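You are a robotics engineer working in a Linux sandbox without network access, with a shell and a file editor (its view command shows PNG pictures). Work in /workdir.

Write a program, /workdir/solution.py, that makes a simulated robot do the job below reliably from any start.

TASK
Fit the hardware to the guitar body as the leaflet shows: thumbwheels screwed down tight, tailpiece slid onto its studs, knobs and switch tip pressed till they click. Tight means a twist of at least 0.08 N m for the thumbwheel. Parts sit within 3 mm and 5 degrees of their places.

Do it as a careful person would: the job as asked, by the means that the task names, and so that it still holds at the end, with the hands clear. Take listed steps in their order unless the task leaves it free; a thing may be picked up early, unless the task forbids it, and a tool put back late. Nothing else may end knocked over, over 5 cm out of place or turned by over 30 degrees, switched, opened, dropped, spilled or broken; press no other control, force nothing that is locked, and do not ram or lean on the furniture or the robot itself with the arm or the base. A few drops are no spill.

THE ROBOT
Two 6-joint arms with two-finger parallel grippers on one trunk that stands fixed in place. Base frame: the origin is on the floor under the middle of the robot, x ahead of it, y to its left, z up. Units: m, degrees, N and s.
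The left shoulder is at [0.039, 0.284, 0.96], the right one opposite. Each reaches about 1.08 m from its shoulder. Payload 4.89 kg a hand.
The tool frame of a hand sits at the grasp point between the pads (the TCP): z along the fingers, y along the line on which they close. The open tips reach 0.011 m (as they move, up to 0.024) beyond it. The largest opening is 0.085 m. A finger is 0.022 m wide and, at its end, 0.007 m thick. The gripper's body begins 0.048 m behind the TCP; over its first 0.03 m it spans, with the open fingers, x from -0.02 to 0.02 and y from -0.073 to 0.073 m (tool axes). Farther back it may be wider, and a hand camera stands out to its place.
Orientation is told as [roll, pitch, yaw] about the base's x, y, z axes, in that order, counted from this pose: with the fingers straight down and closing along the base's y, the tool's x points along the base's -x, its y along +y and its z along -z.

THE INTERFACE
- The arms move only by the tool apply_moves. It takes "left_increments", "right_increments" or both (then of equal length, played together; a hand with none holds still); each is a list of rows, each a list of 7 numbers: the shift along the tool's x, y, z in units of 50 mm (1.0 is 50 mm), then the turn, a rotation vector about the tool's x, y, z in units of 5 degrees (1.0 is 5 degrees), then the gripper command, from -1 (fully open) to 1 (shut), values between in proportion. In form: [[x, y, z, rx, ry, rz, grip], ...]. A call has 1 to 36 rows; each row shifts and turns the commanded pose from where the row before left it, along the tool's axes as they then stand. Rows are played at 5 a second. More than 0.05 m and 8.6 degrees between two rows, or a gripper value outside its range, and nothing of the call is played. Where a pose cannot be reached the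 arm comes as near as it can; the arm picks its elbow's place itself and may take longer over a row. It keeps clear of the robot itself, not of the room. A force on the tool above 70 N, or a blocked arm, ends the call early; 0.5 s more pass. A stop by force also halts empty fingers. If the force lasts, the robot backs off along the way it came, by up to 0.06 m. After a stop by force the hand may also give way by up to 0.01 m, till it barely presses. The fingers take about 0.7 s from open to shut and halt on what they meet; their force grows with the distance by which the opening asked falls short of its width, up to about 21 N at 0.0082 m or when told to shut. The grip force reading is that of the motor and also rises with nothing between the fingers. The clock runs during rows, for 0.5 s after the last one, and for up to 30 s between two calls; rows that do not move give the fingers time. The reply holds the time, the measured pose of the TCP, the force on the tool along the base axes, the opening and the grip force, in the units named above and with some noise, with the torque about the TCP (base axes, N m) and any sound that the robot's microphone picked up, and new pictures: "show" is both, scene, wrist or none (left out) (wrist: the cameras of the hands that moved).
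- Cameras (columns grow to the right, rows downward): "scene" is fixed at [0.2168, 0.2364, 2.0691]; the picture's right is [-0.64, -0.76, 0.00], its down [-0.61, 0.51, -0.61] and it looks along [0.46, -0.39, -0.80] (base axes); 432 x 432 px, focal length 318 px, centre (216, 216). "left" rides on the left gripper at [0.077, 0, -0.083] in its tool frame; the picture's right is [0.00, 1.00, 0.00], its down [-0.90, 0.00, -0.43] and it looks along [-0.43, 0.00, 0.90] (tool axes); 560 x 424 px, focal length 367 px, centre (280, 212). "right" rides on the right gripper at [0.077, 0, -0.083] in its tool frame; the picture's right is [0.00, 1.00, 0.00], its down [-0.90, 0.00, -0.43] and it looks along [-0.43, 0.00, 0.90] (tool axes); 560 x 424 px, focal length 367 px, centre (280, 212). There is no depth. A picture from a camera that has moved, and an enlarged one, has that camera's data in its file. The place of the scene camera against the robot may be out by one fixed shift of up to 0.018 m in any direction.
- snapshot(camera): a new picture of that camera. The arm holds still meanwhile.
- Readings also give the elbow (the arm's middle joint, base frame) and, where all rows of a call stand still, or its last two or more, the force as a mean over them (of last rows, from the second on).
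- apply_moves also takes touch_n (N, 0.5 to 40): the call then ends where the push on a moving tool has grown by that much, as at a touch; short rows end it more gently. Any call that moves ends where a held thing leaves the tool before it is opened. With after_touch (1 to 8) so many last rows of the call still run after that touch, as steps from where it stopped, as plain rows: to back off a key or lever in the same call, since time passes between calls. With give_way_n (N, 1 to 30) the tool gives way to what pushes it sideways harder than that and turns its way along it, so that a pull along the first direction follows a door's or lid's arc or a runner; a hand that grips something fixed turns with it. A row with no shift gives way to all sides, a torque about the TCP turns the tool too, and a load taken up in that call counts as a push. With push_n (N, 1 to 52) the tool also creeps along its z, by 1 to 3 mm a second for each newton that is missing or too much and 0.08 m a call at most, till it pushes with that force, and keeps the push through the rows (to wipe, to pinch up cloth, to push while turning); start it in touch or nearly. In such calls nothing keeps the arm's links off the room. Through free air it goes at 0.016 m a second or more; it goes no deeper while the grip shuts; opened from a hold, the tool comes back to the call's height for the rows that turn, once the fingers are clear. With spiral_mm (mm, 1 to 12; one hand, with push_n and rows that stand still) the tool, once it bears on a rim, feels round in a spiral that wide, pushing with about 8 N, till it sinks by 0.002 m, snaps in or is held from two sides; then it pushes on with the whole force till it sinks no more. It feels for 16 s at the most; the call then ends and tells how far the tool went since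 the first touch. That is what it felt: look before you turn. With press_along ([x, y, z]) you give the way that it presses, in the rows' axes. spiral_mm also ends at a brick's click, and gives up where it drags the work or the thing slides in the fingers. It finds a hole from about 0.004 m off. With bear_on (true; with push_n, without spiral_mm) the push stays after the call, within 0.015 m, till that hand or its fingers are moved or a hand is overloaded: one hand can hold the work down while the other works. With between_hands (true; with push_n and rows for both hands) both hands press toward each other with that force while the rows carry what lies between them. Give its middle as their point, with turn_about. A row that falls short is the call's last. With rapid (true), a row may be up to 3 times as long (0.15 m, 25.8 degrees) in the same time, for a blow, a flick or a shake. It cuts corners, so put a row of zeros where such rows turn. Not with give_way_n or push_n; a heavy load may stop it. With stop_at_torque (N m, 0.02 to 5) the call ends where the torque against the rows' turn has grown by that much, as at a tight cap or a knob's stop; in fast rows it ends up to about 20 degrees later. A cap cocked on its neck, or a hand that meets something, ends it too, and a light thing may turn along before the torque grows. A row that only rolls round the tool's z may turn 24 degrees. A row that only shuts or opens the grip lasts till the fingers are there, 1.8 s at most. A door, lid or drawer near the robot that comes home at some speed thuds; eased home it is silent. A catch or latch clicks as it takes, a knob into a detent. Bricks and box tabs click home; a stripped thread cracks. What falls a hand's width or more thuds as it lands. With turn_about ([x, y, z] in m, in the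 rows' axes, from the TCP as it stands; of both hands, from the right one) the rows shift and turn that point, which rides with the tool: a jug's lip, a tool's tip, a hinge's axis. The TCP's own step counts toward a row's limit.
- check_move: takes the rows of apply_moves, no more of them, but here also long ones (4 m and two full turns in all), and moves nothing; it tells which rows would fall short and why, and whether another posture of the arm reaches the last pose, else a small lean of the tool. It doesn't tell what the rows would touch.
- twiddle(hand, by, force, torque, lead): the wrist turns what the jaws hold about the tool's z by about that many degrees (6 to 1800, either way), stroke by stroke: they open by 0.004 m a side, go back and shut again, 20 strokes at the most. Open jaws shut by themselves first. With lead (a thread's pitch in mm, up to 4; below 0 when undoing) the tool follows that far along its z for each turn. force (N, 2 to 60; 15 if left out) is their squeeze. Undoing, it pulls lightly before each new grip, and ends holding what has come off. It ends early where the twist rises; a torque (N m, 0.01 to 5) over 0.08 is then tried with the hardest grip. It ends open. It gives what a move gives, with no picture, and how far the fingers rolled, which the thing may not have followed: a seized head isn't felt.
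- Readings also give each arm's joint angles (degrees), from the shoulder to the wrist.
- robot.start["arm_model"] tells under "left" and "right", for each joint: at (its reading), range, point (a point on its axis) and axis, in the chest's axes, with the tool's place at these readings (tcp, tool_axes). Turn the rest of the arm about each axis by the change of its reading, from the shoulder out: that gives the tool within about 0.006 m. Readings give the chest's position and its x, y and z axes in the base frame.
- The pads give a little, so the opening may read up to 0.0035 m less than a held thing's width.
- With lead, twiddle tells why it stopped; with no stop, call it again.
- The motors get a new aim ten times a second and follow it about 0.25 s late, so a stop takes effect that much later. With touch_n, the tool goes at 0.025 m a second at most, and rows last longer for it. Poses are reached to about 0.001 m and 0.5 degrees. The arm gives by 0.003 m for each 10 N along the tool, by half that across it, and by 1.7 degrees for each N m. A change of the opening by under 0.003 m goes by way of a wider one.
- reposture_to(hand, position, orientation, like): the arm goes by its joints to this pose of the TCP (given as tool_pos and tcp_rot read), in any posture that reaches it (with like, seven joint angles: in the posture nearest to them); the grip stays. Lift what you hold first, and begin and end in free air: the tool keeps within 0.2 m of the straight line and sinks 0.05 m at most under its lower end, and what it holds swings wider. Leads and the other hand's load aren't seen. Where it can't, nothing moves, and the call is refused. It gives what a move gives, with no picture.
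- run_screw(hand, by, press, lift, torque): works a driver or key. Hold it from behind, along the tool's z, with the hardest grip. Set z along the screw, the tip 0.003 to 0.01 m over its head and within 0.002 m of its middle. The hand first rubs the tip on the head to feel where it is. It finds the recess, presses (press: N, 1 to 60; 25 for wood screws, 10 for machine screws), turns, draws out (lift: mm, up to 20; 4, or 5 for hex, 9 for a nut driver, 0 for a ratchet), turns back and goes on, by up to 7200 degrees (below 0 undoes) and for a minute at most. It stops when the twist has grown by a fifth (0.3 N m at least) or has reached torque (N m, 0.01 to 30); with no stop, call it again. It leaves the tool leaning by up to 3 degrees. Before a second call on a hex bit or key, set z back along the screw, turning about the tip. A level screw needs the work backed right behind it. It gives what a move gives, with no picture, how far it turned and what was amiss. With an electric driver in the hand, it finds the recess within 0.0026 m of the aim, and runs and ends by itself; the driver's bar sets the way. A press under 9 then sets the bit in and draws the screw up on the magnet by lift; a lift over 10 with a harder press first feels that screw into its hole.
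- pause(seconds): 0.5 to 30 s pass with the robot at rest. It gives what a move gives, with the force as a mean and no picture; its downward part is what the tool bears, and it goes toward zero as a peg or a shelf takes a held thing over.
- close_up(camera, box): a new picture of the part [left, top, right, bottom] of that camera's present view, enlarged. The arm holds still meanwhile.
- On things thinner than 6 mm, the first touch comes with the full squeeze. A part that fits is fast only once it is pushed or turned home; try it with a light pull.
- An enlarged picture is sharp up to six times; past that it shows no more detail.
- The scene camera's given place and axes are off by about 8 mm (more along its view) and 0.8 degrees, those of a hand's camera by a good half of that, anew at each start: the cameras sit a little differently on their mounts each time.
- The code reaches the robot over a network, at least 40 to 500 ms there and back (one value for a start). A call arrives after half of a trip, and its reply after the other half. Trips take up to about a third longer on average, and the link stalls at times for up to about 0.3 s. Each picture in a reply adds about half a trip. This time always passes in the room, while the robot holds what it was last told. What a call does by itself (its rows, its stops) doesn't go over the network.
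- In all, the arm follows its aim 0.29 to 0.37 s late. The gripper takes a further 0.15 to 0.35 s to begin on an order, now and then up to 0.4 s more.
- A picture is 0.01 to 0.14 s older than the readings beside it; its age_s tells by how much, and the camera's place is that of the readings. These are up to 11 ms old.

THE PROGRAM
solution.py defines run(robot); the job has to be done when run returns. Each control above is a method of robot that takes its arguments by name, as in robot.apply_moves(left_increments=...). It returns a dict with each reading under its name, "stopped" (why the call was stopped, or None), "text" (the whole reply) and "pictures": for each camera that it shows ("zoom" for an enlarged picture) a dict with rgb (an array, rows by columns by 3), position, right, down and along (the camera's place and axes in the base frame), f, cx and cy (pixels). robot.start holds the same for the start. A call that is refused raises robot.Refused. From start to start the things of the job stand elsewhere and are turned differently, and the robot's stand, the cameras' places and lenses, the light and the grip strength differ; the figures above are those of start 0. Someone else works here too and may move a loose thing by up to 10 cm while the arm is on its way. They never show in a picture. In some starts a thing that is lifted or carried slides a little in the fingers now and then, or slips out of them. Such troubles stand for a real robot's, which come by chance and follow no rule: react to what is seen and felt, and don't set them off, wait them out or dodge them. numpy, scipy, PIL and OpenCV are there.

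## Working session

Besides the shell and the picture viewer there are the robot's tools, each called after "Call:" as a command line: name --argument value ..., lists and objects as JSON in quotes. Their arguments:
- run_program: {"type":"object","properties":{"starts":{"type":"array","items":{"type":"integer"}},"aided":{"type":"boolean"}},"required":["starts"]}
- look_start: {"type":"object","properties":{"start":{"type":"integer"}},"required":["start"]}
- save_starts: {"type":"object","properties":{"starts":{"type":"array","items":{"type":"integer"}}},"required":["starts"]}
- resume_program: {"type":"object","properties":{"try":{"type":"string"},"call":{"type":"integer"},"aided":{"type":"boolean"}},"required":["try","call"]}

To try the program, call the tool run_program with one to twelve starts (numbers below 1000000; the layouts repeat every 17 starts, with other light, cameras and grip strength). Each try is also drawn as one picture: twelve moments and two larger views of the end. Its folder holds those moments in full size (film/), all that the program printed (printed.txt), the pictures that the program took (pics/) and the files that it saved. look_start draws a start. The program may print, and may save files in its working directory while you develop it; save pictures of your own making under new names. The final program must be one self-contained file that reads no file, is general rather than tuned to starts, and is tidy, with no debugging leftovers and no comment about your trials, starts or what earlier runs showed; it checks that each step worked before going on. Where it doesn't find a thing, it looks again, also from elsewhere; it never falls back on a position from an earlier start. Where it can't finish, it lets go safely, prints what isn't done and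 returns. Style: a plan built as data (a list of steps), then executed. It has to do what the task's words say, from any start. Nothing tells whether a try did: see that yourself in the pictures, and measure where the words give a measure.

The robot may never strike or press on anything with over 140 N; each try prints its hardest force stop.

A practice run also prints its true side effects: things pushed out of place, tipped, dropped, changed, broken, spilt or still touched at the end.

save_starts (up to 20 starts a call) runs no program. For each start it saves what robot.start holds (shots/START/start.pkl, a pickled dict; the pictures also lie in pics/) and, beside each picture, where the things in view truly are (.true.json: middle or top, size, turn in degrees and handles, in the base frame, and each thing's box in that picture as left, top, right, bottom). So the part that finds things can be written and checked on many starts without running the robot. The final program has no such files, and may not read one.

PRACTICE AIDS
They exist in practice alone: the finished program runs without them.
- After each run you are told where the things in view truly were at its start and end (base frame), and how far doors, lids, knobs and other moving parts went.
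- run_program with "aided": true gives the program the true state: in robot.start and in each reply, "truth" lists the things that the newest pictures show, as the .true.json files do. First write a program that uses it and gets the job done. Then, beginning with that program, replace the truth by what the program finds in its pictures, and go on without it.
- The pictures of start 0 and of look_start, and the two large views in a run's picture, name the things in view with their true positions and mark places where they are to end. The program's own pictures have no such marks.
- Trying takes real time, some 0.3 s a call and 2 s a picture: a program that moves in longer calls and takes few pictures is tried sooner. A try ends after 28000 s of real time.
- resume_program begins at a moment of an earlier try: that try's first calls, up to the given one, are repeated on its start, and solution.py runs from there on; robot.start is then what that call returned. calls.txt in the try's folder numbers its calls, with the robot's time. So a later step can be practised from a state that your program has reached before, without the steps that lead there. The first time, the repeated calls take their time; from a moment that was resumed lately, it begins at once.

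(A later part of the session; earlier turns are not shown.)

```bash
cd /workdir; ls runs | tail -15; grep -n "screw_down\|tighten\|=====\|REVIEW" runs/020_start59/spy.txt | cut -c1-230 | sed -n 1,110p
```

```text
019_start0
019_start15
019_start21
019_start5
020_start54
020_start55
020_start56
020_start57
020_start59
020_start60
020_start61
020_start64
020_start65
020_start66
020_start67
41:    >> ===== near thumbwheel
281:    >> ===== near thumbwheel
290:    >> REVIEW thumbwheel [-110.1  -37.4   13.5] r[ -0.   0. 165.] tilt0 fast False
291:#202 665.5 travel<screw_down<advance l n6 [796.8  68.5 858.8] [0.0, 0.0, 139.7] F[0.7, -0.1, -1.1] T[-0.03, 0.0, -0.01] w31.3  | 
292:#203 666.7 line<screw_down<advance l n1 [797.9  67.1 837.2] [0.0, -0.1, 139.7] F[0.3, -0.7, -0.3] T[0.0, 0.01, 0.01] w31.3  | 
293:#204 668.2 line<screw_down<advance l n1 [798.6  67.9 823.1] [0.0, -0.1, 139.7] F[-0.4, 0.3, 0.5] T[0.02, 0.0, -0.01] w31.3 {'touch_n': 4} | 
294:#205 674.6 screw_down<advance<advance l n24 [797.6  68.3 823. ] [-0.1, 0.0, -44.4] F[-3.0, 1.8, -4.9] T[-0.01, -0.02, 0.01] w21.0 {'stop_at_torque': 0.14} | 
295:#206 676.6 open_to<screw_down<advance l n1 [797.6  68.3 823. ] [-0.1, 0.0, -44.5] F[-0.2, 0.8, -0.1] T[-0.03, -0.02, -0.01] w31.6  | 
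296:#207 682.2 screw_down<advance<advance l n23 [800.2  66.8 825.7] [0.1, 0.0, 140.0] F[-0.1, -0.3, -0.4] T[-0.01, 0.0, -0.04] w31.6  | 
297:#208 688.6 screw_down<advance<advance l n24 [796.3  69.5 825.1] [0.0, 0.1, -44.3] F[-4.9, 3.8, 1.5] T[0.1, 0.07, 0.04] w20.5 {'stop_at_torque': 0.14} | 
298:#209 690.6 open_to<screw_down<advance l n1 [796.3  69.5 825.2] [0.0, 0.1, -44.4] F[-0.4, -0.7, 0.9] T[0.01, 0.01, -0.02] w31.4  | 
299:#210 696.2 screw_down<advance<advance l n23 [799.2  66.  823. ] [-0.4, 0.2, 139.7] F[0.9, 0.0, 0.1] T[-0.01, -0.04, -0.03] w31.4  | 
300:#211 702.6 screw_down<advance<advance l n24 [796.5  69.4 822.3] [-0.2, 0.4, -44.1] F[-6.1, 7.4, 2.3] T[0.12, 0.08, 0.04] w20.1 {'stop_at_torque': 0.14} | 
301:#212 704.6 open_to<screw_down<advance l n1 [796.5  69.5 822.3] [-0.2, 0.4, -44.1] F[0.2, 0.0, -0.2] T[-0.03, -0.02, 0.01] w31.4  | 
302:#213 710.1 screw_down<advance<advance l n23 [799.7  65.8 825.3] [-0.1, 0.4, 139.5] F[-0.5, 0.2, -0.1] T[-0.01, -0.02, -0.01] w31.4  | 
303:#214 716.3 screw_down<advance<advance l n24 [796.1  69.8 824.8] [-0.2, 0.5, -44.0] F[-7.4, 7.1, 3.5] T[0.15, 0.1, 0.05] w20.5 {'stop_at_torque': 0.14} | 
304:#215 718.3 open_to<screw_down<advance l n1 [796.1  69.9 824.9] [-0.1, 0.4, -44.1] F[0.3, 0.3, -0.1] T[0.02, -0.04, 0.01] w31.1  | 
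305:#216 723.9 screw_down<advance<advance l n23 [800.4  65.3 822.4] [0.1, 0.5, 139.5] F[0.8, -0.3, -0.1] T[0.03, -0.03, 0.01] w31.1  | 
306:#217 730.3 screw_down<advance<advance l n24 [796.3  70.2 821.9] [-0.1, 0.5, -44.0] F[-6.5, 5.4, -1.8] T[0.16, 0.09, 0.0] w20.3 {'stop_at_torque': 0.14} | 
307:#218 733.0 open_to<screw_down<advance l n1 [796.3  70.2 821.9] [-0.1, 0.5, -44.1] F[-0.1, -0.4, 0.4] T[0.02, -0.02, -0.02] w31.0  | 
308:#219 738.5 screw_down<advance<advance l n23 [799.4  64.4 826.8] [-0.2, 0.3, 139.7] F[0.2, -0.6, 0.3] T[-0.03, -0.03, 0.01] w31.0  | 
309:#220 745.1 screw_down<advance<advance l n24 [796.4  70.1 826.3] [-0.1, 0.1, -44.1] F[-7.6, 7.2, 6.5] T[0.03, 0.28, 0.01] w20.4 {'stop_at_torque': 0.14} | 
310:#221 747.1 open_to<screw_down<advance l n1 [796.4  70.2 826.4] [0.0, 0.1, -44.1] F[0.1, 0.9, -0.4] T[0.01, -0.03, 0.01] w31.6  | 
311:#222 752.7 screw_down<advance<advance l n23 [801.4  65.5 820.9] [0.0, 0.2, 139.3] F[-0.2, -0.2, -0.5] T[-0.01, 0.0, 0.03] w31.6  | 
312:#223 758.9 screw_down<advance<advance l n24 [795.2  70.6 820.3] [-0.2, 0.5, -43.8] F[-8.0, 6.9, 1.1] T[0.3, 0.14, 0.05] w20.3 {'stop_at_torque': 0.14} | 
313:#224 760.9 open_to<screw_down<advance l n1 [795.2  70.7 820.3] [-0.2, 0.6, -43.9] F[0.0, 1.0, 0.1] T[-0.02, 0.0, 0.0] w31.1  | 
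314:#225 766.4 screw_down<advance<advance l n23 [799.7  65.  827.8] [0.0, 0.6, 139.2] F[0.0, -0.1, 0.1] T[0.01, 0.0, -0.01] w31.1  | 
315:#226 772.6 screw_down<advance<advance l n24 [795.5  70.4 826.7] [0.0, 0.7, -44.0] F[-11.8, 10.5, 7.1] T[0.18, 0.19, 0.03] w20.6 {'stop_at_torque': 0.14} | 
316:#227 775.0 open_to<screw_down<advance l n1 [795.6  70.4 826.8] [0.0, 0.6, -44.0] F[0.0, 0.5, 0.6] T[0.01, -0.01, -0.01] w31.8  | 
317:#228 780.6 screw_down<advance<advance l n23 [800.3  64.6 820.6] [0.0, 0.6, 139.6] F[-0.6, -0.5, 0.8] T[0.01, 0.0, 0.01] w31.8  | 
318:#229 786.8 screw_down<advance<advance l n24 [796.9  71.8 820.4] [0.1, 0.6, -43.9] F[-4.3, 10.1, -1.8] T[0.23, 0.09, 0.06] w20.3 {'stop_at_torque': 0.14} | 
319:#230 788.8 open_to<screw_down<advance l n1 [796.9  71.9 820.5] [0.3, 0.7, -43.9] F[0.9, 0.4, 0.4] T[-0.03, 0.02, 0.0] w31.1  | 
320:#231 794.4 screw_down<advance<advance l n23 [799.8  64.2 827. ] [0.5, 0.9, 139.5] F[0.4, 0.0, -0.5] T[0.0, 0.0, -0.03] w31.1  | 
321:#232 800.6 screw_down<advance<advance l n24 [797.5  71.  826.6] [0.6, 0.5, -44.3] F[-5.0, 10.5, 5.8] T[0.16, 0.1, 0.04] w20.4 {'stop_at_torque': 0.14} | 
322:#233 802.5 open_to<screw_down<advance l n1 [797.6  71.1 826.6] [0.6, 0.5, -44.3] F[0.5, 0.3, 0.9] T[-0.02, 0.0, 0.0] w31.4  | 
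323:#234 808.1 screw_down<advance<advance l n23 [798.4  64.9 821.1] [0.7, 0.5, 139.7] F[0.1, -0.3, -0.2] T[0.03, 0.01, 0.0] w31.4  | 
324:#235 814.5 screw_down<advance<advance l n24 [798.4  70.1 820.9] [0.2, 0.4, -44.3] F[1.5, 7.4, -5.0] T[0.08, 0.01, 0.01] w21.0 {'stop_at_torque': 0.14} | 
325:#236 816.7 open_to<screw_down<advance l n1 [798.4  70.2 820.9] [0.2, 0.4, -44.3] F[0.1, -0.2, -0.3] T[-0.02, 0.0, 0.0] w30.8  | 
326:#237 822.3 screw_down<advance<advance l n23 [798.4  63.8 826.6] [0.0, 0.1, 139.8] F[-1.2, -0.5, 0.5] T[-0.02, 0.01, 0.02] w30.8  | 
327:#238 828.5 screw_down<advance<advance l n24 [798.3  70.2 826.5] [0.1, -0.3, -44.0] F[0.8, 5.8, 5.2] T[0.02, 0.01, 0.13] w20.2 {'stop_at_torque': 0.14} | 
328:#239 830.5 open_to<screw_down<advance l n1 [798.3  70.3 826.6] [0.1, -0.3, -44.0] F[0.4, -0.2, -0.5] T[-0.01, 0.0, 0.02] w31.9  | 
329:#240 836.0 screw_down<advance<advance l n23 [798.   65.4 820.4] [0.1, 0.0, 139.2] F[0.2, -0.1, -0.1] T[-0.01, -0.01, 0.0] w31.9  | 
330:#241 837.8 open_to<tighten<screw_down l n1 [800.3  68.3 820.9] [-0.3, 0.1, 139.2] F[5.8, 5.8, 1.2] T[0.03, -0.09, -0.04] w20.3  | 
331:#242 839.0 line<tighten<screw_down l n1 [800.   68.5 820.9] [-0.5, 0.2, 136.7] F[7.6, 7.4, -0.9] T[0.17, -0.15, 0.09] w20.3  | 
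332:#243 840.2 line<tighten<screw_down l n1 [799.6  67.7 820.7] [-0.1, -0.5, 133.2] F[7.3, 7.2, -2.2] T[0.15, -0.18, 0.12] w20.3  | 
333:#244 841.3 line<tighten<screw_down l n1 [799.4  67.9 820.7] [0.1, 0.1, 130.6] F[8.0, 3.3, -4.9] T[0.08, -0.12, 0.12] w20.3  | 
334:#245 842.5 line<tighten<screw_down l n1 [798.2  67.5 820.9] [-0.1, 0.0, 127.3] F[6.8, 3.1, -6.2] T[0.01, -0.08, 0.18] w20.3  | 
335:    >>   tighten 0.145
336:#246 845.2 open_to<screw_down<advance l n1 [798.3  67.6 820.9] [0.0, 0.1, 127.3] F[0.1, 0.8, -0.3] T[-0.04, -0.02, -0.01] w31.0  | 
337:#247 846.6 line<move<screw_down l n2 [796.1  65.8 859.4] [-0.1, 0.2, 126.9] F[0.5, 0.1, -0.2] T[-0.02, 0.01, 0.01] w31.0  | 
338:    >> ===== near thumbwheel
346:    >> REVIEW thumbwheel [-109.4  -37.4    8.3] r[-0.  -0.   1.6] tilt0 fast True
347:    >> ===== far thumbwheel
367:    >> ===== far thumbwheel
376:    >> REVIEW thumbwheel [-109.9   36.9   13.8] r[   0.    -0.  -179.9] tilt0 fast False
377:#276 911.9 travel<screw_down<advance l n6 [870.4  67.4 859.6] [0.0, -0.2, 139.3] F[0.3, 0.3, 0.0] T[-0.03, -0.02, 0.0] w31.1  | 
378:#277 913.1 line<screw_down<advance l n1 [872.3  67.4 838.1] [0.0, -0.2, 139.8] F[-0.4, -0.4, 0.5] T[-0.02, 0.01, 0.04] w31.1  | 
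379:#278 914.7 line<screw_down<advance l n1 [871.8  66.8 823. ] [0.0, 0.4, 139.8] F[-0.6, 0.2, -0.1] T[0.0, -0.03, -0.01] w31.1 {'touch_n': 4} | 
380:#279 920.9 screw_down<advance<advance l n24 [872.   67.6 822.2] [-0.1, 0.3, -44.5] F[-4.1, 0.7, -0.2] T[0.11, 0.01, 0.03] w20.4 {'stop_at_torque': 0.14} | 
381:#280 922.8 open_to<screw_down<advance l n1 [872.   67.6 822.1] [0.0, 0.3, -44.7] F[0.0, 0.8, -0.2] T[0.01, 0.02, 0.0] w31.4  | 
382:#281 928.4 screw_down<advance<advance l n23 [874.1  67.4 825.9] [-0.2, 0.1, 140.2] F[0.1, 1.7, -0.1] T[-0.03, -0.01, 0.0] w31.4  | 
383:#282 934.8 screw_down<advance<advance l n24 [870.9  69.  825.2] [-0.4, 0.1, -44.2] F[-5.7, 3.8, 5.8] T[0.08, 0.12, 0.02] w20.3 {'stop_at_torque': 0.14} | 
384:#283 936.8 open_to<screw_down<advance l n1 [870.9  69.1 825.2] [-0.3, 0.1, -44.2] F[0.1, -0.1, 0.3] T[-0.05, 0.03, -0.01] w31.5  | 
385:#284 942.4 screw_down<advance<advance l n23 [872.4  65.8 821.3] [-0.2, 0.1, 139.5] F[-0.5, -0.4, -0.3] T[0.0, -0.01, 0.01] w31.5  | 
386:#285 948.8 screw_down<advance<advance l n24 [871.3  68.3 821.5] [-0.2, 0.2, -44.2] F[-3.8, 4.0, -5.4] T[0.16, -0.01, 0.0] w20.5 {'stop_at_torque': 0.14} | 
387:#286 950.8 open_to<screw_down<advance l n1 [871.3  68.3 821.5] [-0.1, 0.2, -44.4] F[-0.2, 0.7, -0.4] T[0.01, -0.01, 0.0] w31.3  | 
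388:#287 956.3 screw_down<advance<advance l n23 [874.2  65.8 825.4] [0.0, 0.1, 139.9] F[-0.1, 0.3, 0.4] T[0.0, -0.01, -0.02] w31.3  | 
389:#288 962.7 screw_down<advance<advance l n24 [870.2  69.6 825.3] [-0.1, 0.2, -44.3] F[-5.1, 4.8, 0.9] T[0.06, 0.08, 0.0] w20.5 {'stop_at_torque': 0.14} | 
390:#289 964.9 open_to<screw_down<advance l n1 [870.2  69.6 825.3] [-0.1, 0.2, -44.5] F[0.1, -0.3, -0.3] T[-0.01, -0.01, 0.03] w30.9  | 
391:#290 970.5 screw_down<advance<advance l n23 [872.2  65.1 824. ] [-0.1, 0.3, 139.8] F[0.2, 0.3, 0.4] T[-0.03, 0.0, -0.03] w30.9  | 
392:#291 976.7 screw_down<advance<advance l n24 [871.   69.  823.8] [-0.2, 0.3, -44.3] F[-8.6, 3.2, 4.5] T[0.12, 0.16, 0.05] w20.5 {'stop_at_torque': 0.14} | 
393:#292 978.7 open_to<screw_down<advance l n1 [871.   68.9 823.8] [-0.2, 0.3, -44.3] F[-0.1, -0.2, 0.2] T[-0.01, -0.03, 0.02] w30.8  | 
394:#293 984.2 screw_down<advance<advance l n23 [873.7  65.5 824. ] [-0.2, 0.4, 139.7] F[-0.5, 0.5, -0.6] T[0.01, -0.04, 0.0] w30.8  | 
395:#294 990.4 screw_down<advance<advance l n24 [870.5  69.3 823.5] [-0.1, 0.3, -44.2] F[-4.3, 3.9, 1.3] T[0.15, 0.07, 0.02] w20.6 {'stop_at_torque': 0.14} | 
396:#295 992.6 open_to<screw_down<advance l n1 [870.5  69.3 823.5] [0.0, 0.3, -44.2] F[0.9, -0.1, -0.8] T[-0.04, 0.02, 0.03] w30.4  | 
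397:#296 998.2 screw_down<advance<advance l n23 [874.   66.1 823.5] [-0.1, 0.2, 139.8] F[0.1, 0.5, -0.1] T[0.03, 0.0, 0.01] w30.6  | 
398:#297 1004.5 screw_down<advance<advance l n24 [870.   69.6 822.9] [-0.3, 0.4, -44.3] F[-6.4, 5.7, -0.6] T[0.17, 0.07, 0.01] w20.9 {'stop_at_torque': 0.14} | 
399:#298 1006.5 open_to<screw_down<advance l n1 [869.9  69.6 822.9] [-0.3, 0.4, -44.4] F[0.1, 0.0, -0.4] T[-0.04, -0.01, -0.01] w31.5  | 
400:#299 1012.1 screw_down<advance<advance l n23 [873.9  64.8 824.5] [-0.1, 0.5, 139.7] F[-0.1, -0.5, -0.2] T[0.03, 0.01, 0.02] w31.5  | 
401:#300 1018.5 screw_down<advance<advance l n24 [870.6  69.5 823.8] [0.1, 0.5, -44.3] F[-6.1, 7.9, 3.6] T[0.17, 0.14, 0.05] w20.4 {'stop_at_torque': 0.14} | 
402:#301 1020.5 open_to<screw_down<advance l n1 [870.5  69.5 823.9] [0.1, 0.5, -44.3] F[-0.3, 0.5, -0.3] T[0.02, 0.0, 0.01] w31.1  | 
403:#302 1026.0 screw_down<advance<advance l n23 [873.7  65.3 824. ] [-0.1, 0.5, 139.7] F[0.1, 0.2, -0.3] T[0.0, -0.01, 0.0] w31.1  | 
404:#303 1032.6 screw_down<advance<advance l n24 [872.1  68.4 823.5] [-0.2, 0.2, -44.3] F[-1.5, 2.2, 0.3] T[0.09, 0.08, 0.0] w20.6 {'stop_at_torque': 0.14} | 
405:#304 1034.2 open_to<screw_down<advance l n1 [871.9  66.7 823.7] [-0.2, -0.2, -44.5] F[-0.3, 0.3, -0.3] T[-0.02, 0.01, 0.05] w31.5  | 
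406:#305 1039.8 screw_down<advance<advance l n23 [872.8  67.8 824.9] [0.0, -0.1, 140.0] F[0.1, -0.4, 0.3] T[-0.01, 0.02, -0.02] w31.5  | 
407:#306 1046.1 screw_down<advance<advance l n24 [873.5  66.7 824.6] [0.3, -0.1, -44.1] F[3.4, -0.5, 1.7] T[-0.09, -0.08, 0.02] w20.5 {'stop_at_torque': 0.14} | 
408:#307 1047.7 open_to<screw_down<advance l n1 [872.   66.5 823.4] [0.3, -0.1, -44.2] F[-0.3, 0.5, -0.9] T[0.02, 0.02, 0.03] w31.8  | 
409:#308 1053.3 screw_down<advance<advance l n23 [871.2  68.2 824.8] [0.3, -0.2, 139.5] F[0.2, 1.1, 0.2] T[0.02, 0.0, -0.03] w31.8  | 
410:#309 1059.5 screw_down<advance<advance l n24 [874.3  66.  824. ] [0.3, -0.7, -44.0] F[7.8, -4.1, 0.2] T[-0.07, -0.15, 0.05] w20.5 {'stop_at_torque': 0.14} | 
411:#310 1062.0 open_to<screw_down<advance l n1 [874.3  66.  824. ] [0.4, -0.7, -44.1] F[-0.3, -0.1, 0.3] T[0.01, -0.02, 0.01] w31.5  | 
412:#311 1067.5 screw_down<advance<advance l n23 [870.3  68.1 821.8] [0.1, -0.5, 139.5] F[0.2, 0.3, 0.0] T[-0.01, -0.02, -0.04] w31.5  | 
413:#312 1073.2 screw_down<advance<advance l n24 [872.9  66.9 821.4] [0.0, 0.1, -4.9] F[0.8, 0.2, -0.1] T[0.04, -0.03, -0.13] w20.5 {'stop_at_torque': 0.14} | stopped in row 20 (left hand): the torque grew by the amount asked; the
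414:#313 1074.8 open_to<screw_down<advance l n1 [872.9  66.9 821.4] [0.0, 0.1, -4.2] F[0.5, -0.2, 0.3] T[0.02, -0.03, 0.01] w31.1  | 
415:#314 1079.3 screw_down<advance<advance l n18 [872.9  67.6 824.7] [0.1, 0.1, 139.5] F[0.2, 1.3, -0.2] T[0.04, 0.0, 0.03] w31.1  | 
416:#315 1080.9 open_to<tighten<screw_down l n1 [871.8  66.5 824.5] [0.3, 0.0, 139.5] F[-3.6, -2.9, -0.2] T[-0.07, 0.06, 0.04] w20.3  | 
417:#316 1082.1 line<tighten<screw_down l n1 [871.7  66.4 824.5] [0.1, 0.0, 136.8] F[-0.8, -3.0, 0.5] T[-0.15, 0.18, 0.16] w20.3  | 
418:#317 1083.2 line<tighten<screw_down l n1 [871.7  66.4 824.5] [0.4, -0.1, 133.6] F[-3.1, -0.8, 0.4] T[-0.04, 0.01, 0.15] w20.3  | 
419:#318 1084.4 line<tighten<screw_down l n1 [871.6  66.3 824.5] [0.2, 0.3, 131.0] F[-4.0, -3.4, 0.8] T[-0.07, 0.12, 0.35] w20.3  | 
420:    >>   tighten 0.218
421:#319 1086.6 open_to<screw_down<advance l n1 [871.6  66.3 824.5] [0.3, 0.3, 131.1] F[1.3, 0.5, 0.2] T[0.04, 0.0, 0.0] w31.5  | 
422:#320 1088.0 line<move<screw_down l n2 [872.9  67.2 859.7] [-0.3, 0.3, 130.1] F[0.0, -0.5, -0.2] T[0.0, 0.02, 0.03] w31.5  | 
423:    >> ===== far thumbwheel
431:    >> REVIEW thumbwheel [-109.4   35.5    7.6] r[-0.  -0.   1.3] tilt0 fast True
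432:    >> ===== bridge
453:    >> ===== bridge
462:    >> REVIEW bridge [-108.9   -2.4   16.4] r[  -0.    -0.  -179.6] tilt0 fast False
468:    >> ===== bridge
476:    >> REVIEW bridge [-108.9   -2.    16.6] r[-0.  -0.   0.5] tilt0 fast False
482:    >> ===== bridge
490:    >> REVIEW bridge [-108.9   -2.1   16.2] r[-0.  -0.   0.4] tilt0 fast False
```

```bash
cd /workdir; for s in 59 ; do grep -n -B12 "TROUBLE the fingers met" runs/020_start$s/spy.txt | cut -c1-260 | tail -30; done; grep -l "fingers met" runs/0*/printed.txt
```

```text
678-#517 None look<review<advance close_up right pic151
679-    >>   best pickup 3 [48.6 -1.2 -0.5] r[   1.8    0.4 -179.4] tilt1 e73 m0.38 a0.55
680-    >> REVIEW pickup [48.4 -1.1 -1. ] r[   0.     0.  -179.4] tilt0 fast False
681-    >> ===== switch tip
682-    >> PICK switch tip right [ 359.5 -185.4  -47. ] r[-0.  -0.  89.5] tilt0 cost 1.1 cant 0 lean 8 open 7 tip [ 0.  -1.  -0.1]
683-#518 1556.4 travel<pick_up<pick_up r n36 [ 671.8 -351.   816. ] [-5.4, -8.9, -51.1] F[0.1, -1.1, -0.4] T[-0.03, -0.03, 0.02] w25.8  | 
684-#519 1559.4 travel<pick_up<pick_up r n10 [ 646.6 -398.9  804.7] [0.0, -8.1, -91.0] F[-0.3, 0.5, 1.1] T[-0.02, -0.01, 0.01] w25.8  | 
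685-#520 None pick_up<pick_up<advance close_up right pic152
686-    >>   agreement pick_up 0.87 [ 360.1 -186.   -47. ] r[-0.  -0.  89.5] tilt0
687-#521 1561.1 line<pick_up<pick_up r n1 [ 646.2 -397.9  783.1] [0.0, -8.1, -91.0] F[-0.1, -0.8, -0.7] T[-0.02, -0.02, -0.01] w25.8  | 
688-#522 1562.6 line<pick_up<pick_up r n1 [ 648.4 -401.6  769.4] [0.0, -8.1, -90.5] F[-1.6, 0.2, -1.2] T[0.03, 0.0, 0.02] w25.8 {'touch_n': 4} | 
689-#523 1563.8 line<pick_up<pick_up r n1 [ 648.1 -399.3  803.7] [0.3, -7.8, -91.1] F[-0.9, 0.2, -0.1] T[-0.03, -0.02, 0.01] w25.8  | 
690:    >> TROUBLE the fingers met something at the switch tip
--
695-#527 None look<review<advance close_up right pic154
696-#528 1575.7 travel<look<review r n18 [ 618.3 -443.   832. ] [30.1, 8.9, -39.0] F[0.0, -0.6, -0.1] T[0.01, 0.02, -0.03] w85.6  | 
697-#529 None look<review<advance close_up right pic155
698-    >>   best switch tip 3 [ 359.9 -186.   -46.5] r[-0.2  0.1 89.6] tilt0 e44 m0.18 a0.75
699-    >> REVIEW switch tip [ 359.9 -186.   -47. ] r[-0.   0.  90.7] tilt0 fast False
700-    >> PICK switch tip right [ 359.9 -186.   -47. ] r[-0.   0.  90.7] tilt0 cost 1.5 cant 0 lean 8 open 7 tip [ 0.   5.  -0.1]
701-#530 1580.0 travel<pick_up<pick_up r n11 [ 647.1 -398.5  804.9] [0.1, 8.1, -89.4] F[0.5, -0.1, 0.6] T[0.03, -0.01, 0.01] w25.6  | 
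702-#531 None pick_up<pick_up<advance close_up right pic156
703-    >>   agreement pick_up 0.84 [ 359.7 -185.9  -47. ] r[-0.   0.  90.5] tilt0
704-#532 1581.7 line<pick_up<pick_up r n1 [ 647.5 -398.8  784.2] [0.1, 8.1, -89.8] F[-0.5, 0.4, -0.1] T[0.01, 0.02, 0.01] w25.6  | 
705-#533 1583.2 line<pick_up<pick_up r n1 [ 646.7 -399.5  775.3] [0.2, 8.2, -89.8] F[0.6, -0.9, -0.4] T[0.01, 0.02, 0.01] w25.6 {'touch_n': 4} | stopped in row 1 (right hand): the force on the tool changed by as much as was asked; the commanded pose now lies o
706-#534 1584.4 line<pick_up<pick_up r n1 [ 646.6 -400.8  803.7] [-0.1, 7.8, -89.4] F[-0.3, 0.0, -0.6] T[0.0, -0.01, 0.01] w25.6  | 
707:    >> TROUBLE the fingers met something at the switch tip
runs/016_start46/printed.txt
runs/017_start63/printed.txt
runs/020_start59/printed.txt
```

```bash
cd /workdir; awk '/===== far thumbwheel/{n++} n>=2' runs/020_start61/spy.txt | grep "screw_down\|tighten" | cut -c1-200 | sed -n '1,12p;34,80p'
```

```text
#258 798.2 travel<screw_down<advance l n15 [916.5  14.5 858.1] [-0.1, -32.0, 35.7] F[0.1, 0.3, -0.4] T[-0.02, 0.02, -0.01] w30.8  | 
#259 799.2 line<screw_down<advance l n1 [915.   15.  837.6] [-0.1, -32.0, 35.7] F[0.8, -0.4, 0.2] T[0.01, -0.01, -0.02] w30.8  | 
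#260 800.6 line<screw_down<advance l n1 [918.1  13.9 824.5] [0.5, -32.1, 35.4] F[0.0, -0.2, -0.2] T[-0.01, 0.0, -0.02] w30.8 {'touch_n': 4} | 
#261 805.1 screw_down<advance<advance l n16 [920.5  22.  824.2] [-0.3, -32.2, -84.1] F[-6.2, -2.6, -0.3] T[-0.01, 0.11, 0.01] w20.5 {'stop_at_torque': 0.14} | 
#262 807.3 open_to<screw_down<advance l n1 [920.4  22.  824.2] [-0.2, -32.1, -84.2] F[0.3, 0.4, 1.3] T[-0.02, 0.01, -0.02] w31.1  | 
#263 811.2 screw_down<advance<advance l n15 [920.1  14.8 825.3] [-0.4, -32.1, 36.0] F[-0.8, -0.2, 1.2] T[-0.03, 0.0, 0.01] w31.1  | 
#264 816.2 screw_down<advance<advance l n16 [920.5  20.3 825. ] [-0.2, -32.2, -84.4] F[-2.8, -8.4, 0.9] T[-0.06, 0.13, 0.03] w20.3 {'stop_at_torque': 0.14} | 
#265 818.5 open_to<screw_down<advance l n1 [920.5  20.3 825. ] [-0.2, -32.2, -84.4] F[0.5, 0.3, -0.6] T[0.04, -0.02, 0.0] w31.3  | 
#266 822.3 screw_down<advance<advance l n15 [919.6  17.4 824.1] [0.4, -32.1, 35.6] F[0.0, -0.4, 0.4] T[0.06, 0.01, -0.02] w31.3  | 
#267 826.9 screw_down<advance<advance l n16 [918.9  20.6 823.3] [0.0, -32.2, -84.1] F[-4.8, -7.8, 0.3] T[-0.05, 0.14, 0.02] w20.1 {'stop_at_torque': 0.14} | 
#268 828.8 open_to<screw_down<advance l n1 [918.9  20.5 823.2] [0.1, -32.2, -84.2] F[-0.2, 0.3, -0.3] T[-0.06, -0.03, 0.01] w31.2  | 
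#269 832.6 screw_down<advance<advance l n15 [918.6  16.8 826.2] [0.2, -32.4, 35.5] F[0.3, -0.2, 0.2] T[0.02, 0.0, 0.02] w31.2  | 
#290 873.5 screw_down<advance<advance l n1 [917.7  11.6 822.3] [0.1, -32.0, 35.4] F[-0.6, 0.6, -0.4] T[0.01, -0.01, -0.01] w31.1  | 
#291 874.9 open_to<tighten<screw_down l n1 [916.3  13.7 822.4] [-0.1, -31.9, 35.6] F[-6.9, 6.7, 0.7] T[0.07, 0.06, 0.0] w20.5  | 
#292 876.0 line<tighten<screw_down l n1 [916.1  13.9 822.4] [0.1, -32.2, 32.5] F[-7.4, 3.4, 0.4] T[-0.01, 0.08, 0.04] w20.5  | 
#293 877.0 line<tighten<screw_down l n1 [916.1  14.2 822.4] [-0.1, -31.7, 29.8] F[-7.1, 3.8, -0.3] T[0.07, 0.07, 0.03] w20.5  | 
#294 878.0 line<tighten<screw_down l n1 [916.2  14.2 822.3] [0.1, -31.8, 26.6] F[-10.5, 3.7, -2.6] T[-0.11, 0.1, 0.06] w20.5  | 
#295 879.0 line<tighten<screw_down l n1 [916.1  14.5 822.3] [0.0, -31.9, 23.5] F[-9.0, 2.5, -1.5] T[0.05, 0.18, 0.08] w20.5  | 
#296 880.0 line<tighten<screw_down l n1 [916.9  14.3 822.3] [-0.1, -32.0, 20.6] F[-6.7, 0.4, -5.1] T[0.03, 0.24, 0.0] w20.5  | 
#297 881.1 line<tighten<screw_down l n1 [916.8  14.5 822.3] [-0.2, -32.1, 17.7] F[-2.5, -1.5, -8.5] T[-0.03, 0.08, -0.04] w20.5  | 
#298 882.1 line<tighten<screw_down l n1 [916.8  14.7 822.3] [0.0, -32.1, 14.6] F[-2.2, -5.0, -9.9] T[-0.03, 0.11, 0.02] w20.5  | 
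#299 883.1 line<tighten<screw_down l n1 [916.6  17.9 822.6] [-0.3, -31.8, 11.9] F[-0.1, -3.9, -13.3] T[-0.02, 0.05, -0.07] w20.5  | 
    >>   tighten 0.007
#300 885.4 open_to<screw_down<advance l n1 [916.6  18.  822.7] [-0.2, -31.7, 11.9] F[0.7, -1.1, 0.3] T[-0.01, -0.02, 0.01] w31.0  | 
#301 886.8 screw_down<advance<advance l n3 [916.   14.3 832.1] [-0.4, -32.4, 35.5] F[0.2, 0.6, -0.5] T[0.02, -0.03, 0.01] w31.0  | 
#302 891.2 screw_down<advance<advance l n16 [920.6  24.2 830.8] [-0.9, -31.9, -83.8] F[-14.9, 3.1, 14.4] T[0.02, 0.36, -0.05] w20.5 {'stop_at_torque': 0.14} | 
#303 893.5 open_to<screw_down<advance l n1 [920.5  24.2 830.8] [-0.8, -32.0, -83.8] F[-0.3, 0.0, -0.3] T[0.03, 0.0, -0.01] w31.5  | 
#304 897.3 screw_down<advance<advance l n15 [920.1  13.8 821.5] [-0.4, -33.0, 36.1] F[-0.3, 3.0, 5.4] T[0.14, 0.06, -0.04] w32.2  | 
#305 903.1 screw_down<advance<advance l n16 [920.8  22.4 822.2] [-0.2, -31.9, -83.9] F[-2.5, -2.3, 2.0] T[0.02, 0.01, 0.07] w20.3 {'stop_at_torque': 0.14} | 
#306 904.6 open_to<screw_down<advance l n1 [921.3  23.7 821.8] [-0.2, -32.0, -84.4] F[-0.8, -0.5, 1.0] T[-0.06, -0.02, -0.04] w31.1  | 
#307 908.4 screw_down<advance<advance l n15 [917.   14.1 824.7] [0.2, -32.0, 35.8] F[-0.6, 0.1, -0.3] T[0.0, 0.0, 0.0] w31.1  | 
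#308 910.0 open_to<tighten<screw_down l n1 [916.6  14.9 824.4] [0.5, -32.1, 35.7] F[-2.4, 1.8, 0.0] T[0.06, 0.01, -0.02] w20.1  | 
#309 911.1 line<tighten<screw_down l n1 [916.4  15.1 824.4] [0.3, -32.1, 33.3] F[-4.5, 4.9, 1.1] T[0.17, 0.05, 0.05] w20.1  | 
#310 912.2 line<tighten<screw_down l n1 [916.3  15.4 824.4] [0.3, -32.2, 30.3] F[-1.9, 2.5, 0.5] T[0.06, -0.02, 0.0] w20.1  | 
#311 913.2 line<tighten<screw_down l n1 [916.4  15.5 824.4] [0.3, -31.8, 27.8] F[-4.6, 4.6, 1.0] T[0.07, 0.02, 0.05] w20.1  | 
#312 914.2 line<tighten<screw_down l n1 [916.3  15.8 824.4] [0.3, -31.7, 24.7] F[-7.1, 4.4, 1.8] T[0.15, 0.1, 0.07] w20.1  | 
#313 915.3 line<tighten<screw_down l n1 [916.1  16.  824.4] [0.3, -32.0, 22.5] F[-6.8, 3.9, 0.9] T[0.09, 0.19, 0.06] w20.1  | 
#314 916.3 line<tighten<screw_down l n1 [916.   16.4 824.3] [0.4, -32.1, 19.5] F[-8.3, 7.0, 2.9] T[0.14, 0.2, 0.07] w20.1  | 
#315 917.3 line<tighten<screw_down l n1 [916.   16.6 824.3] [0.3, -32.0, 17.2] F[-10.6, 9.7, 3.3] T[0.37, 0.17, 0.1] w20.1  | 
#316 918.3 line<tighten<screw_down l n1 [916.8  16.1 824.2] [0.0, -31.9, 14.4] F[-9.4, 9.7, 3.5] T[0.31, 0.15, 0.09] w20.1  | 
#317 919.4 line<tighten<screw_down l n1 [916.6  16.3 824.1] [0.1, -32.4, 11.4] F[-7.2, 7.0, 3.5] T[0.14, 0.19, 0.07] w20.1  | 
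    >>   tighten 0.025
#318 921.2 open_to<screw_down<advance l n1 [916.7  16.4 824.2] [0.1, -32.3, 11.4] F[-0.6, -0.3, -0.1] T[0.05, 0.02, 0.02] w31.8  | 
#319 922.6 screw_down<advance<advance l n3 [918.3   9.1 822.4] [-0.8, -31.6, 35.8] F[-0.1, 0.4, -0.1] T[0.02, 0.0, -0.01] w31.8  | 
#320 927.2 screw_down<advance<advance l n16 [921.8  24.3 822.2] [-0.1, -32.0, -84.2] F[1.4, -5.4, -4.2] T[-0.02, 0.02, 0.05] w20.0 {'stop_at_torque': 0.14} | 
#321 929.1 open_to<screw_down<advance l n1 [921.8  24.3 822.2] [0.0, -31.9, -84.2] F[0.7, 0.2, -1.2] T[-0.01, 0.0, -0.01] w31.0  | 
#322 932.9 screw_down<advance<advance l n15 [917.2  14.3 826. ] [-0.1, -31.8, 35.5] F[0.0, 0.7, 0.3] T[0.02, 0.01, 0.02] w31.0  | 
#323 937.3 screw_down<advance<advance l n16 [921.7  23.4 825.7] [0.3, -32.2, -84.2] F[0.4, -6.4, 1.4] T[-0.1, 0.04, 0.07] w20.4 {'stop_at_torque': 0.14} | 
#324 939.1 open_to<screw_down<advance l n1 [921.7  23.4 825.7] [0.2, -32.2, -84.2] F[-0.8, 0.8, 0.3] T[-0.02, -0.02, 0.01] w31.9  | 
#325 943.0 screw_down<advance<advance l n15 [916.1  14.1 823.5] [0.4, -32.4, 35.3] F[0.2, -0.5, 0.5] T[0.02, 0.01, 0.01] w31.9  | 
#326 947.5 screw_down<advance<advance l n16 [921.7  24.1 823.5] [-0.5, -31.9, -84.0] F[-4.3, -1.8, -3.5] T[0.03, 0.14, -0.01] w20.5 {'stop_at_torque': 0.14} | 
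#327 950.0 open_to<screw_down<advance l n1 [921.6  24.1 823.5] [-0.5, -32.0, -84.0] F[0.8, 0.8, -0.1] T[0.02, 0.0, 0.01] w31.6  | 
#328 953.8 screw_down<advance<advance l n15 [917.6  15.  826.9] [-0.3, -32.3, 35.8] F[0.3, -0.1, 0.1] T[-0.02, 0.0, -0.03] w31.6  | 
#329 958.2 screw_down<advance<advance l n16 [921.8  21.8 826.5] [-0.3, -32.0, -84.0] F[-3.2, -2.0, 4.4] T[-0.08, 0.18, 0.02] w20.3 {'stop_at_torque': 0.14} | 
#330 960.0 open_to<screw_down<advance l n1 [921.7  21.8 826.4] [-0.3, -32.0, -84.0] F[1.7, 0.1, -0.5] T[0.01, 0.02, 0.01] w31.8  | 
#331 963.9 screw_down<advance<advance l n15 [919.   14.6 823.1] [-0.3, -31.9, 35.8] F[0.3, -0.3, -0.1] T[0.03, 0.03, 0.02] w31.8  | 
#332 968.3 screw_down<advance<advance l n16 [921.2  22.  822.6] [0.0, -31.7, -84.5] F[-0.5, -5.2, -2.6] T[-0.07, -0.03, -0.02] w20.0 {'stop_at_torque': 0.14} | 
#333 970.1 open_to<screw_down<advance l n1 [921.2  21.9 822.6] [0.1, -31.8, -84.4] F[-0.5, 0.2, 0.4] T[-0.02, -0.02, 0.01] w31.1  | 
#334 974.1 screw_down<advance<advance l n15 [917.4  16.1 825.3] [0.1, -31.9, 35.7] F[-0.2, -0.5, -0.4] T[-0.03, 0.0, 0.04] w31.1  | 
```

```bash
cd /workdir; cat runs/020*/spy.txt runs/01[679]*/spy.txt | grep "^#" | grep " | ." | sed 's/.* | //' | sed 's/[0-9.-]\+/N/g; s/left\|right/S/g' | sort | uniq -c | sort -rn | cut -c1-520 | head -24
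```

```text
    235 stopped in row N (S hand): the force on the tool changed by as much as was asked; the commanded pose now lies on the row's line, as far along as the tool got
     49 stopped in row N (S hand): the torque grew by the amount asked; the commanded pose is now the measured one
     32 the S tool went since the first touch: [N, N, N] / heard: snap / stopped in row N (S hand): it sank and bears again, or is held from two sides; the commanded pose is now the measured one
     31 the S tool went since the first touch: [N, N, N] / stopped in row N (S hand): it sank and bears again, or is held from two sides; the commanded pose is now the measured one
     18 heard: snap / stopped in row N (S hand): the force on the tool changed by as much as was asked; the commanded pose now lies on the row's line, as far along as the tool got
     16 the S tool went since the first touch: [N, N, N]
      3 stopped in row N (S hand): the held thing S the tool; the commanded pose is now the measured one
      3 heard: snap
```

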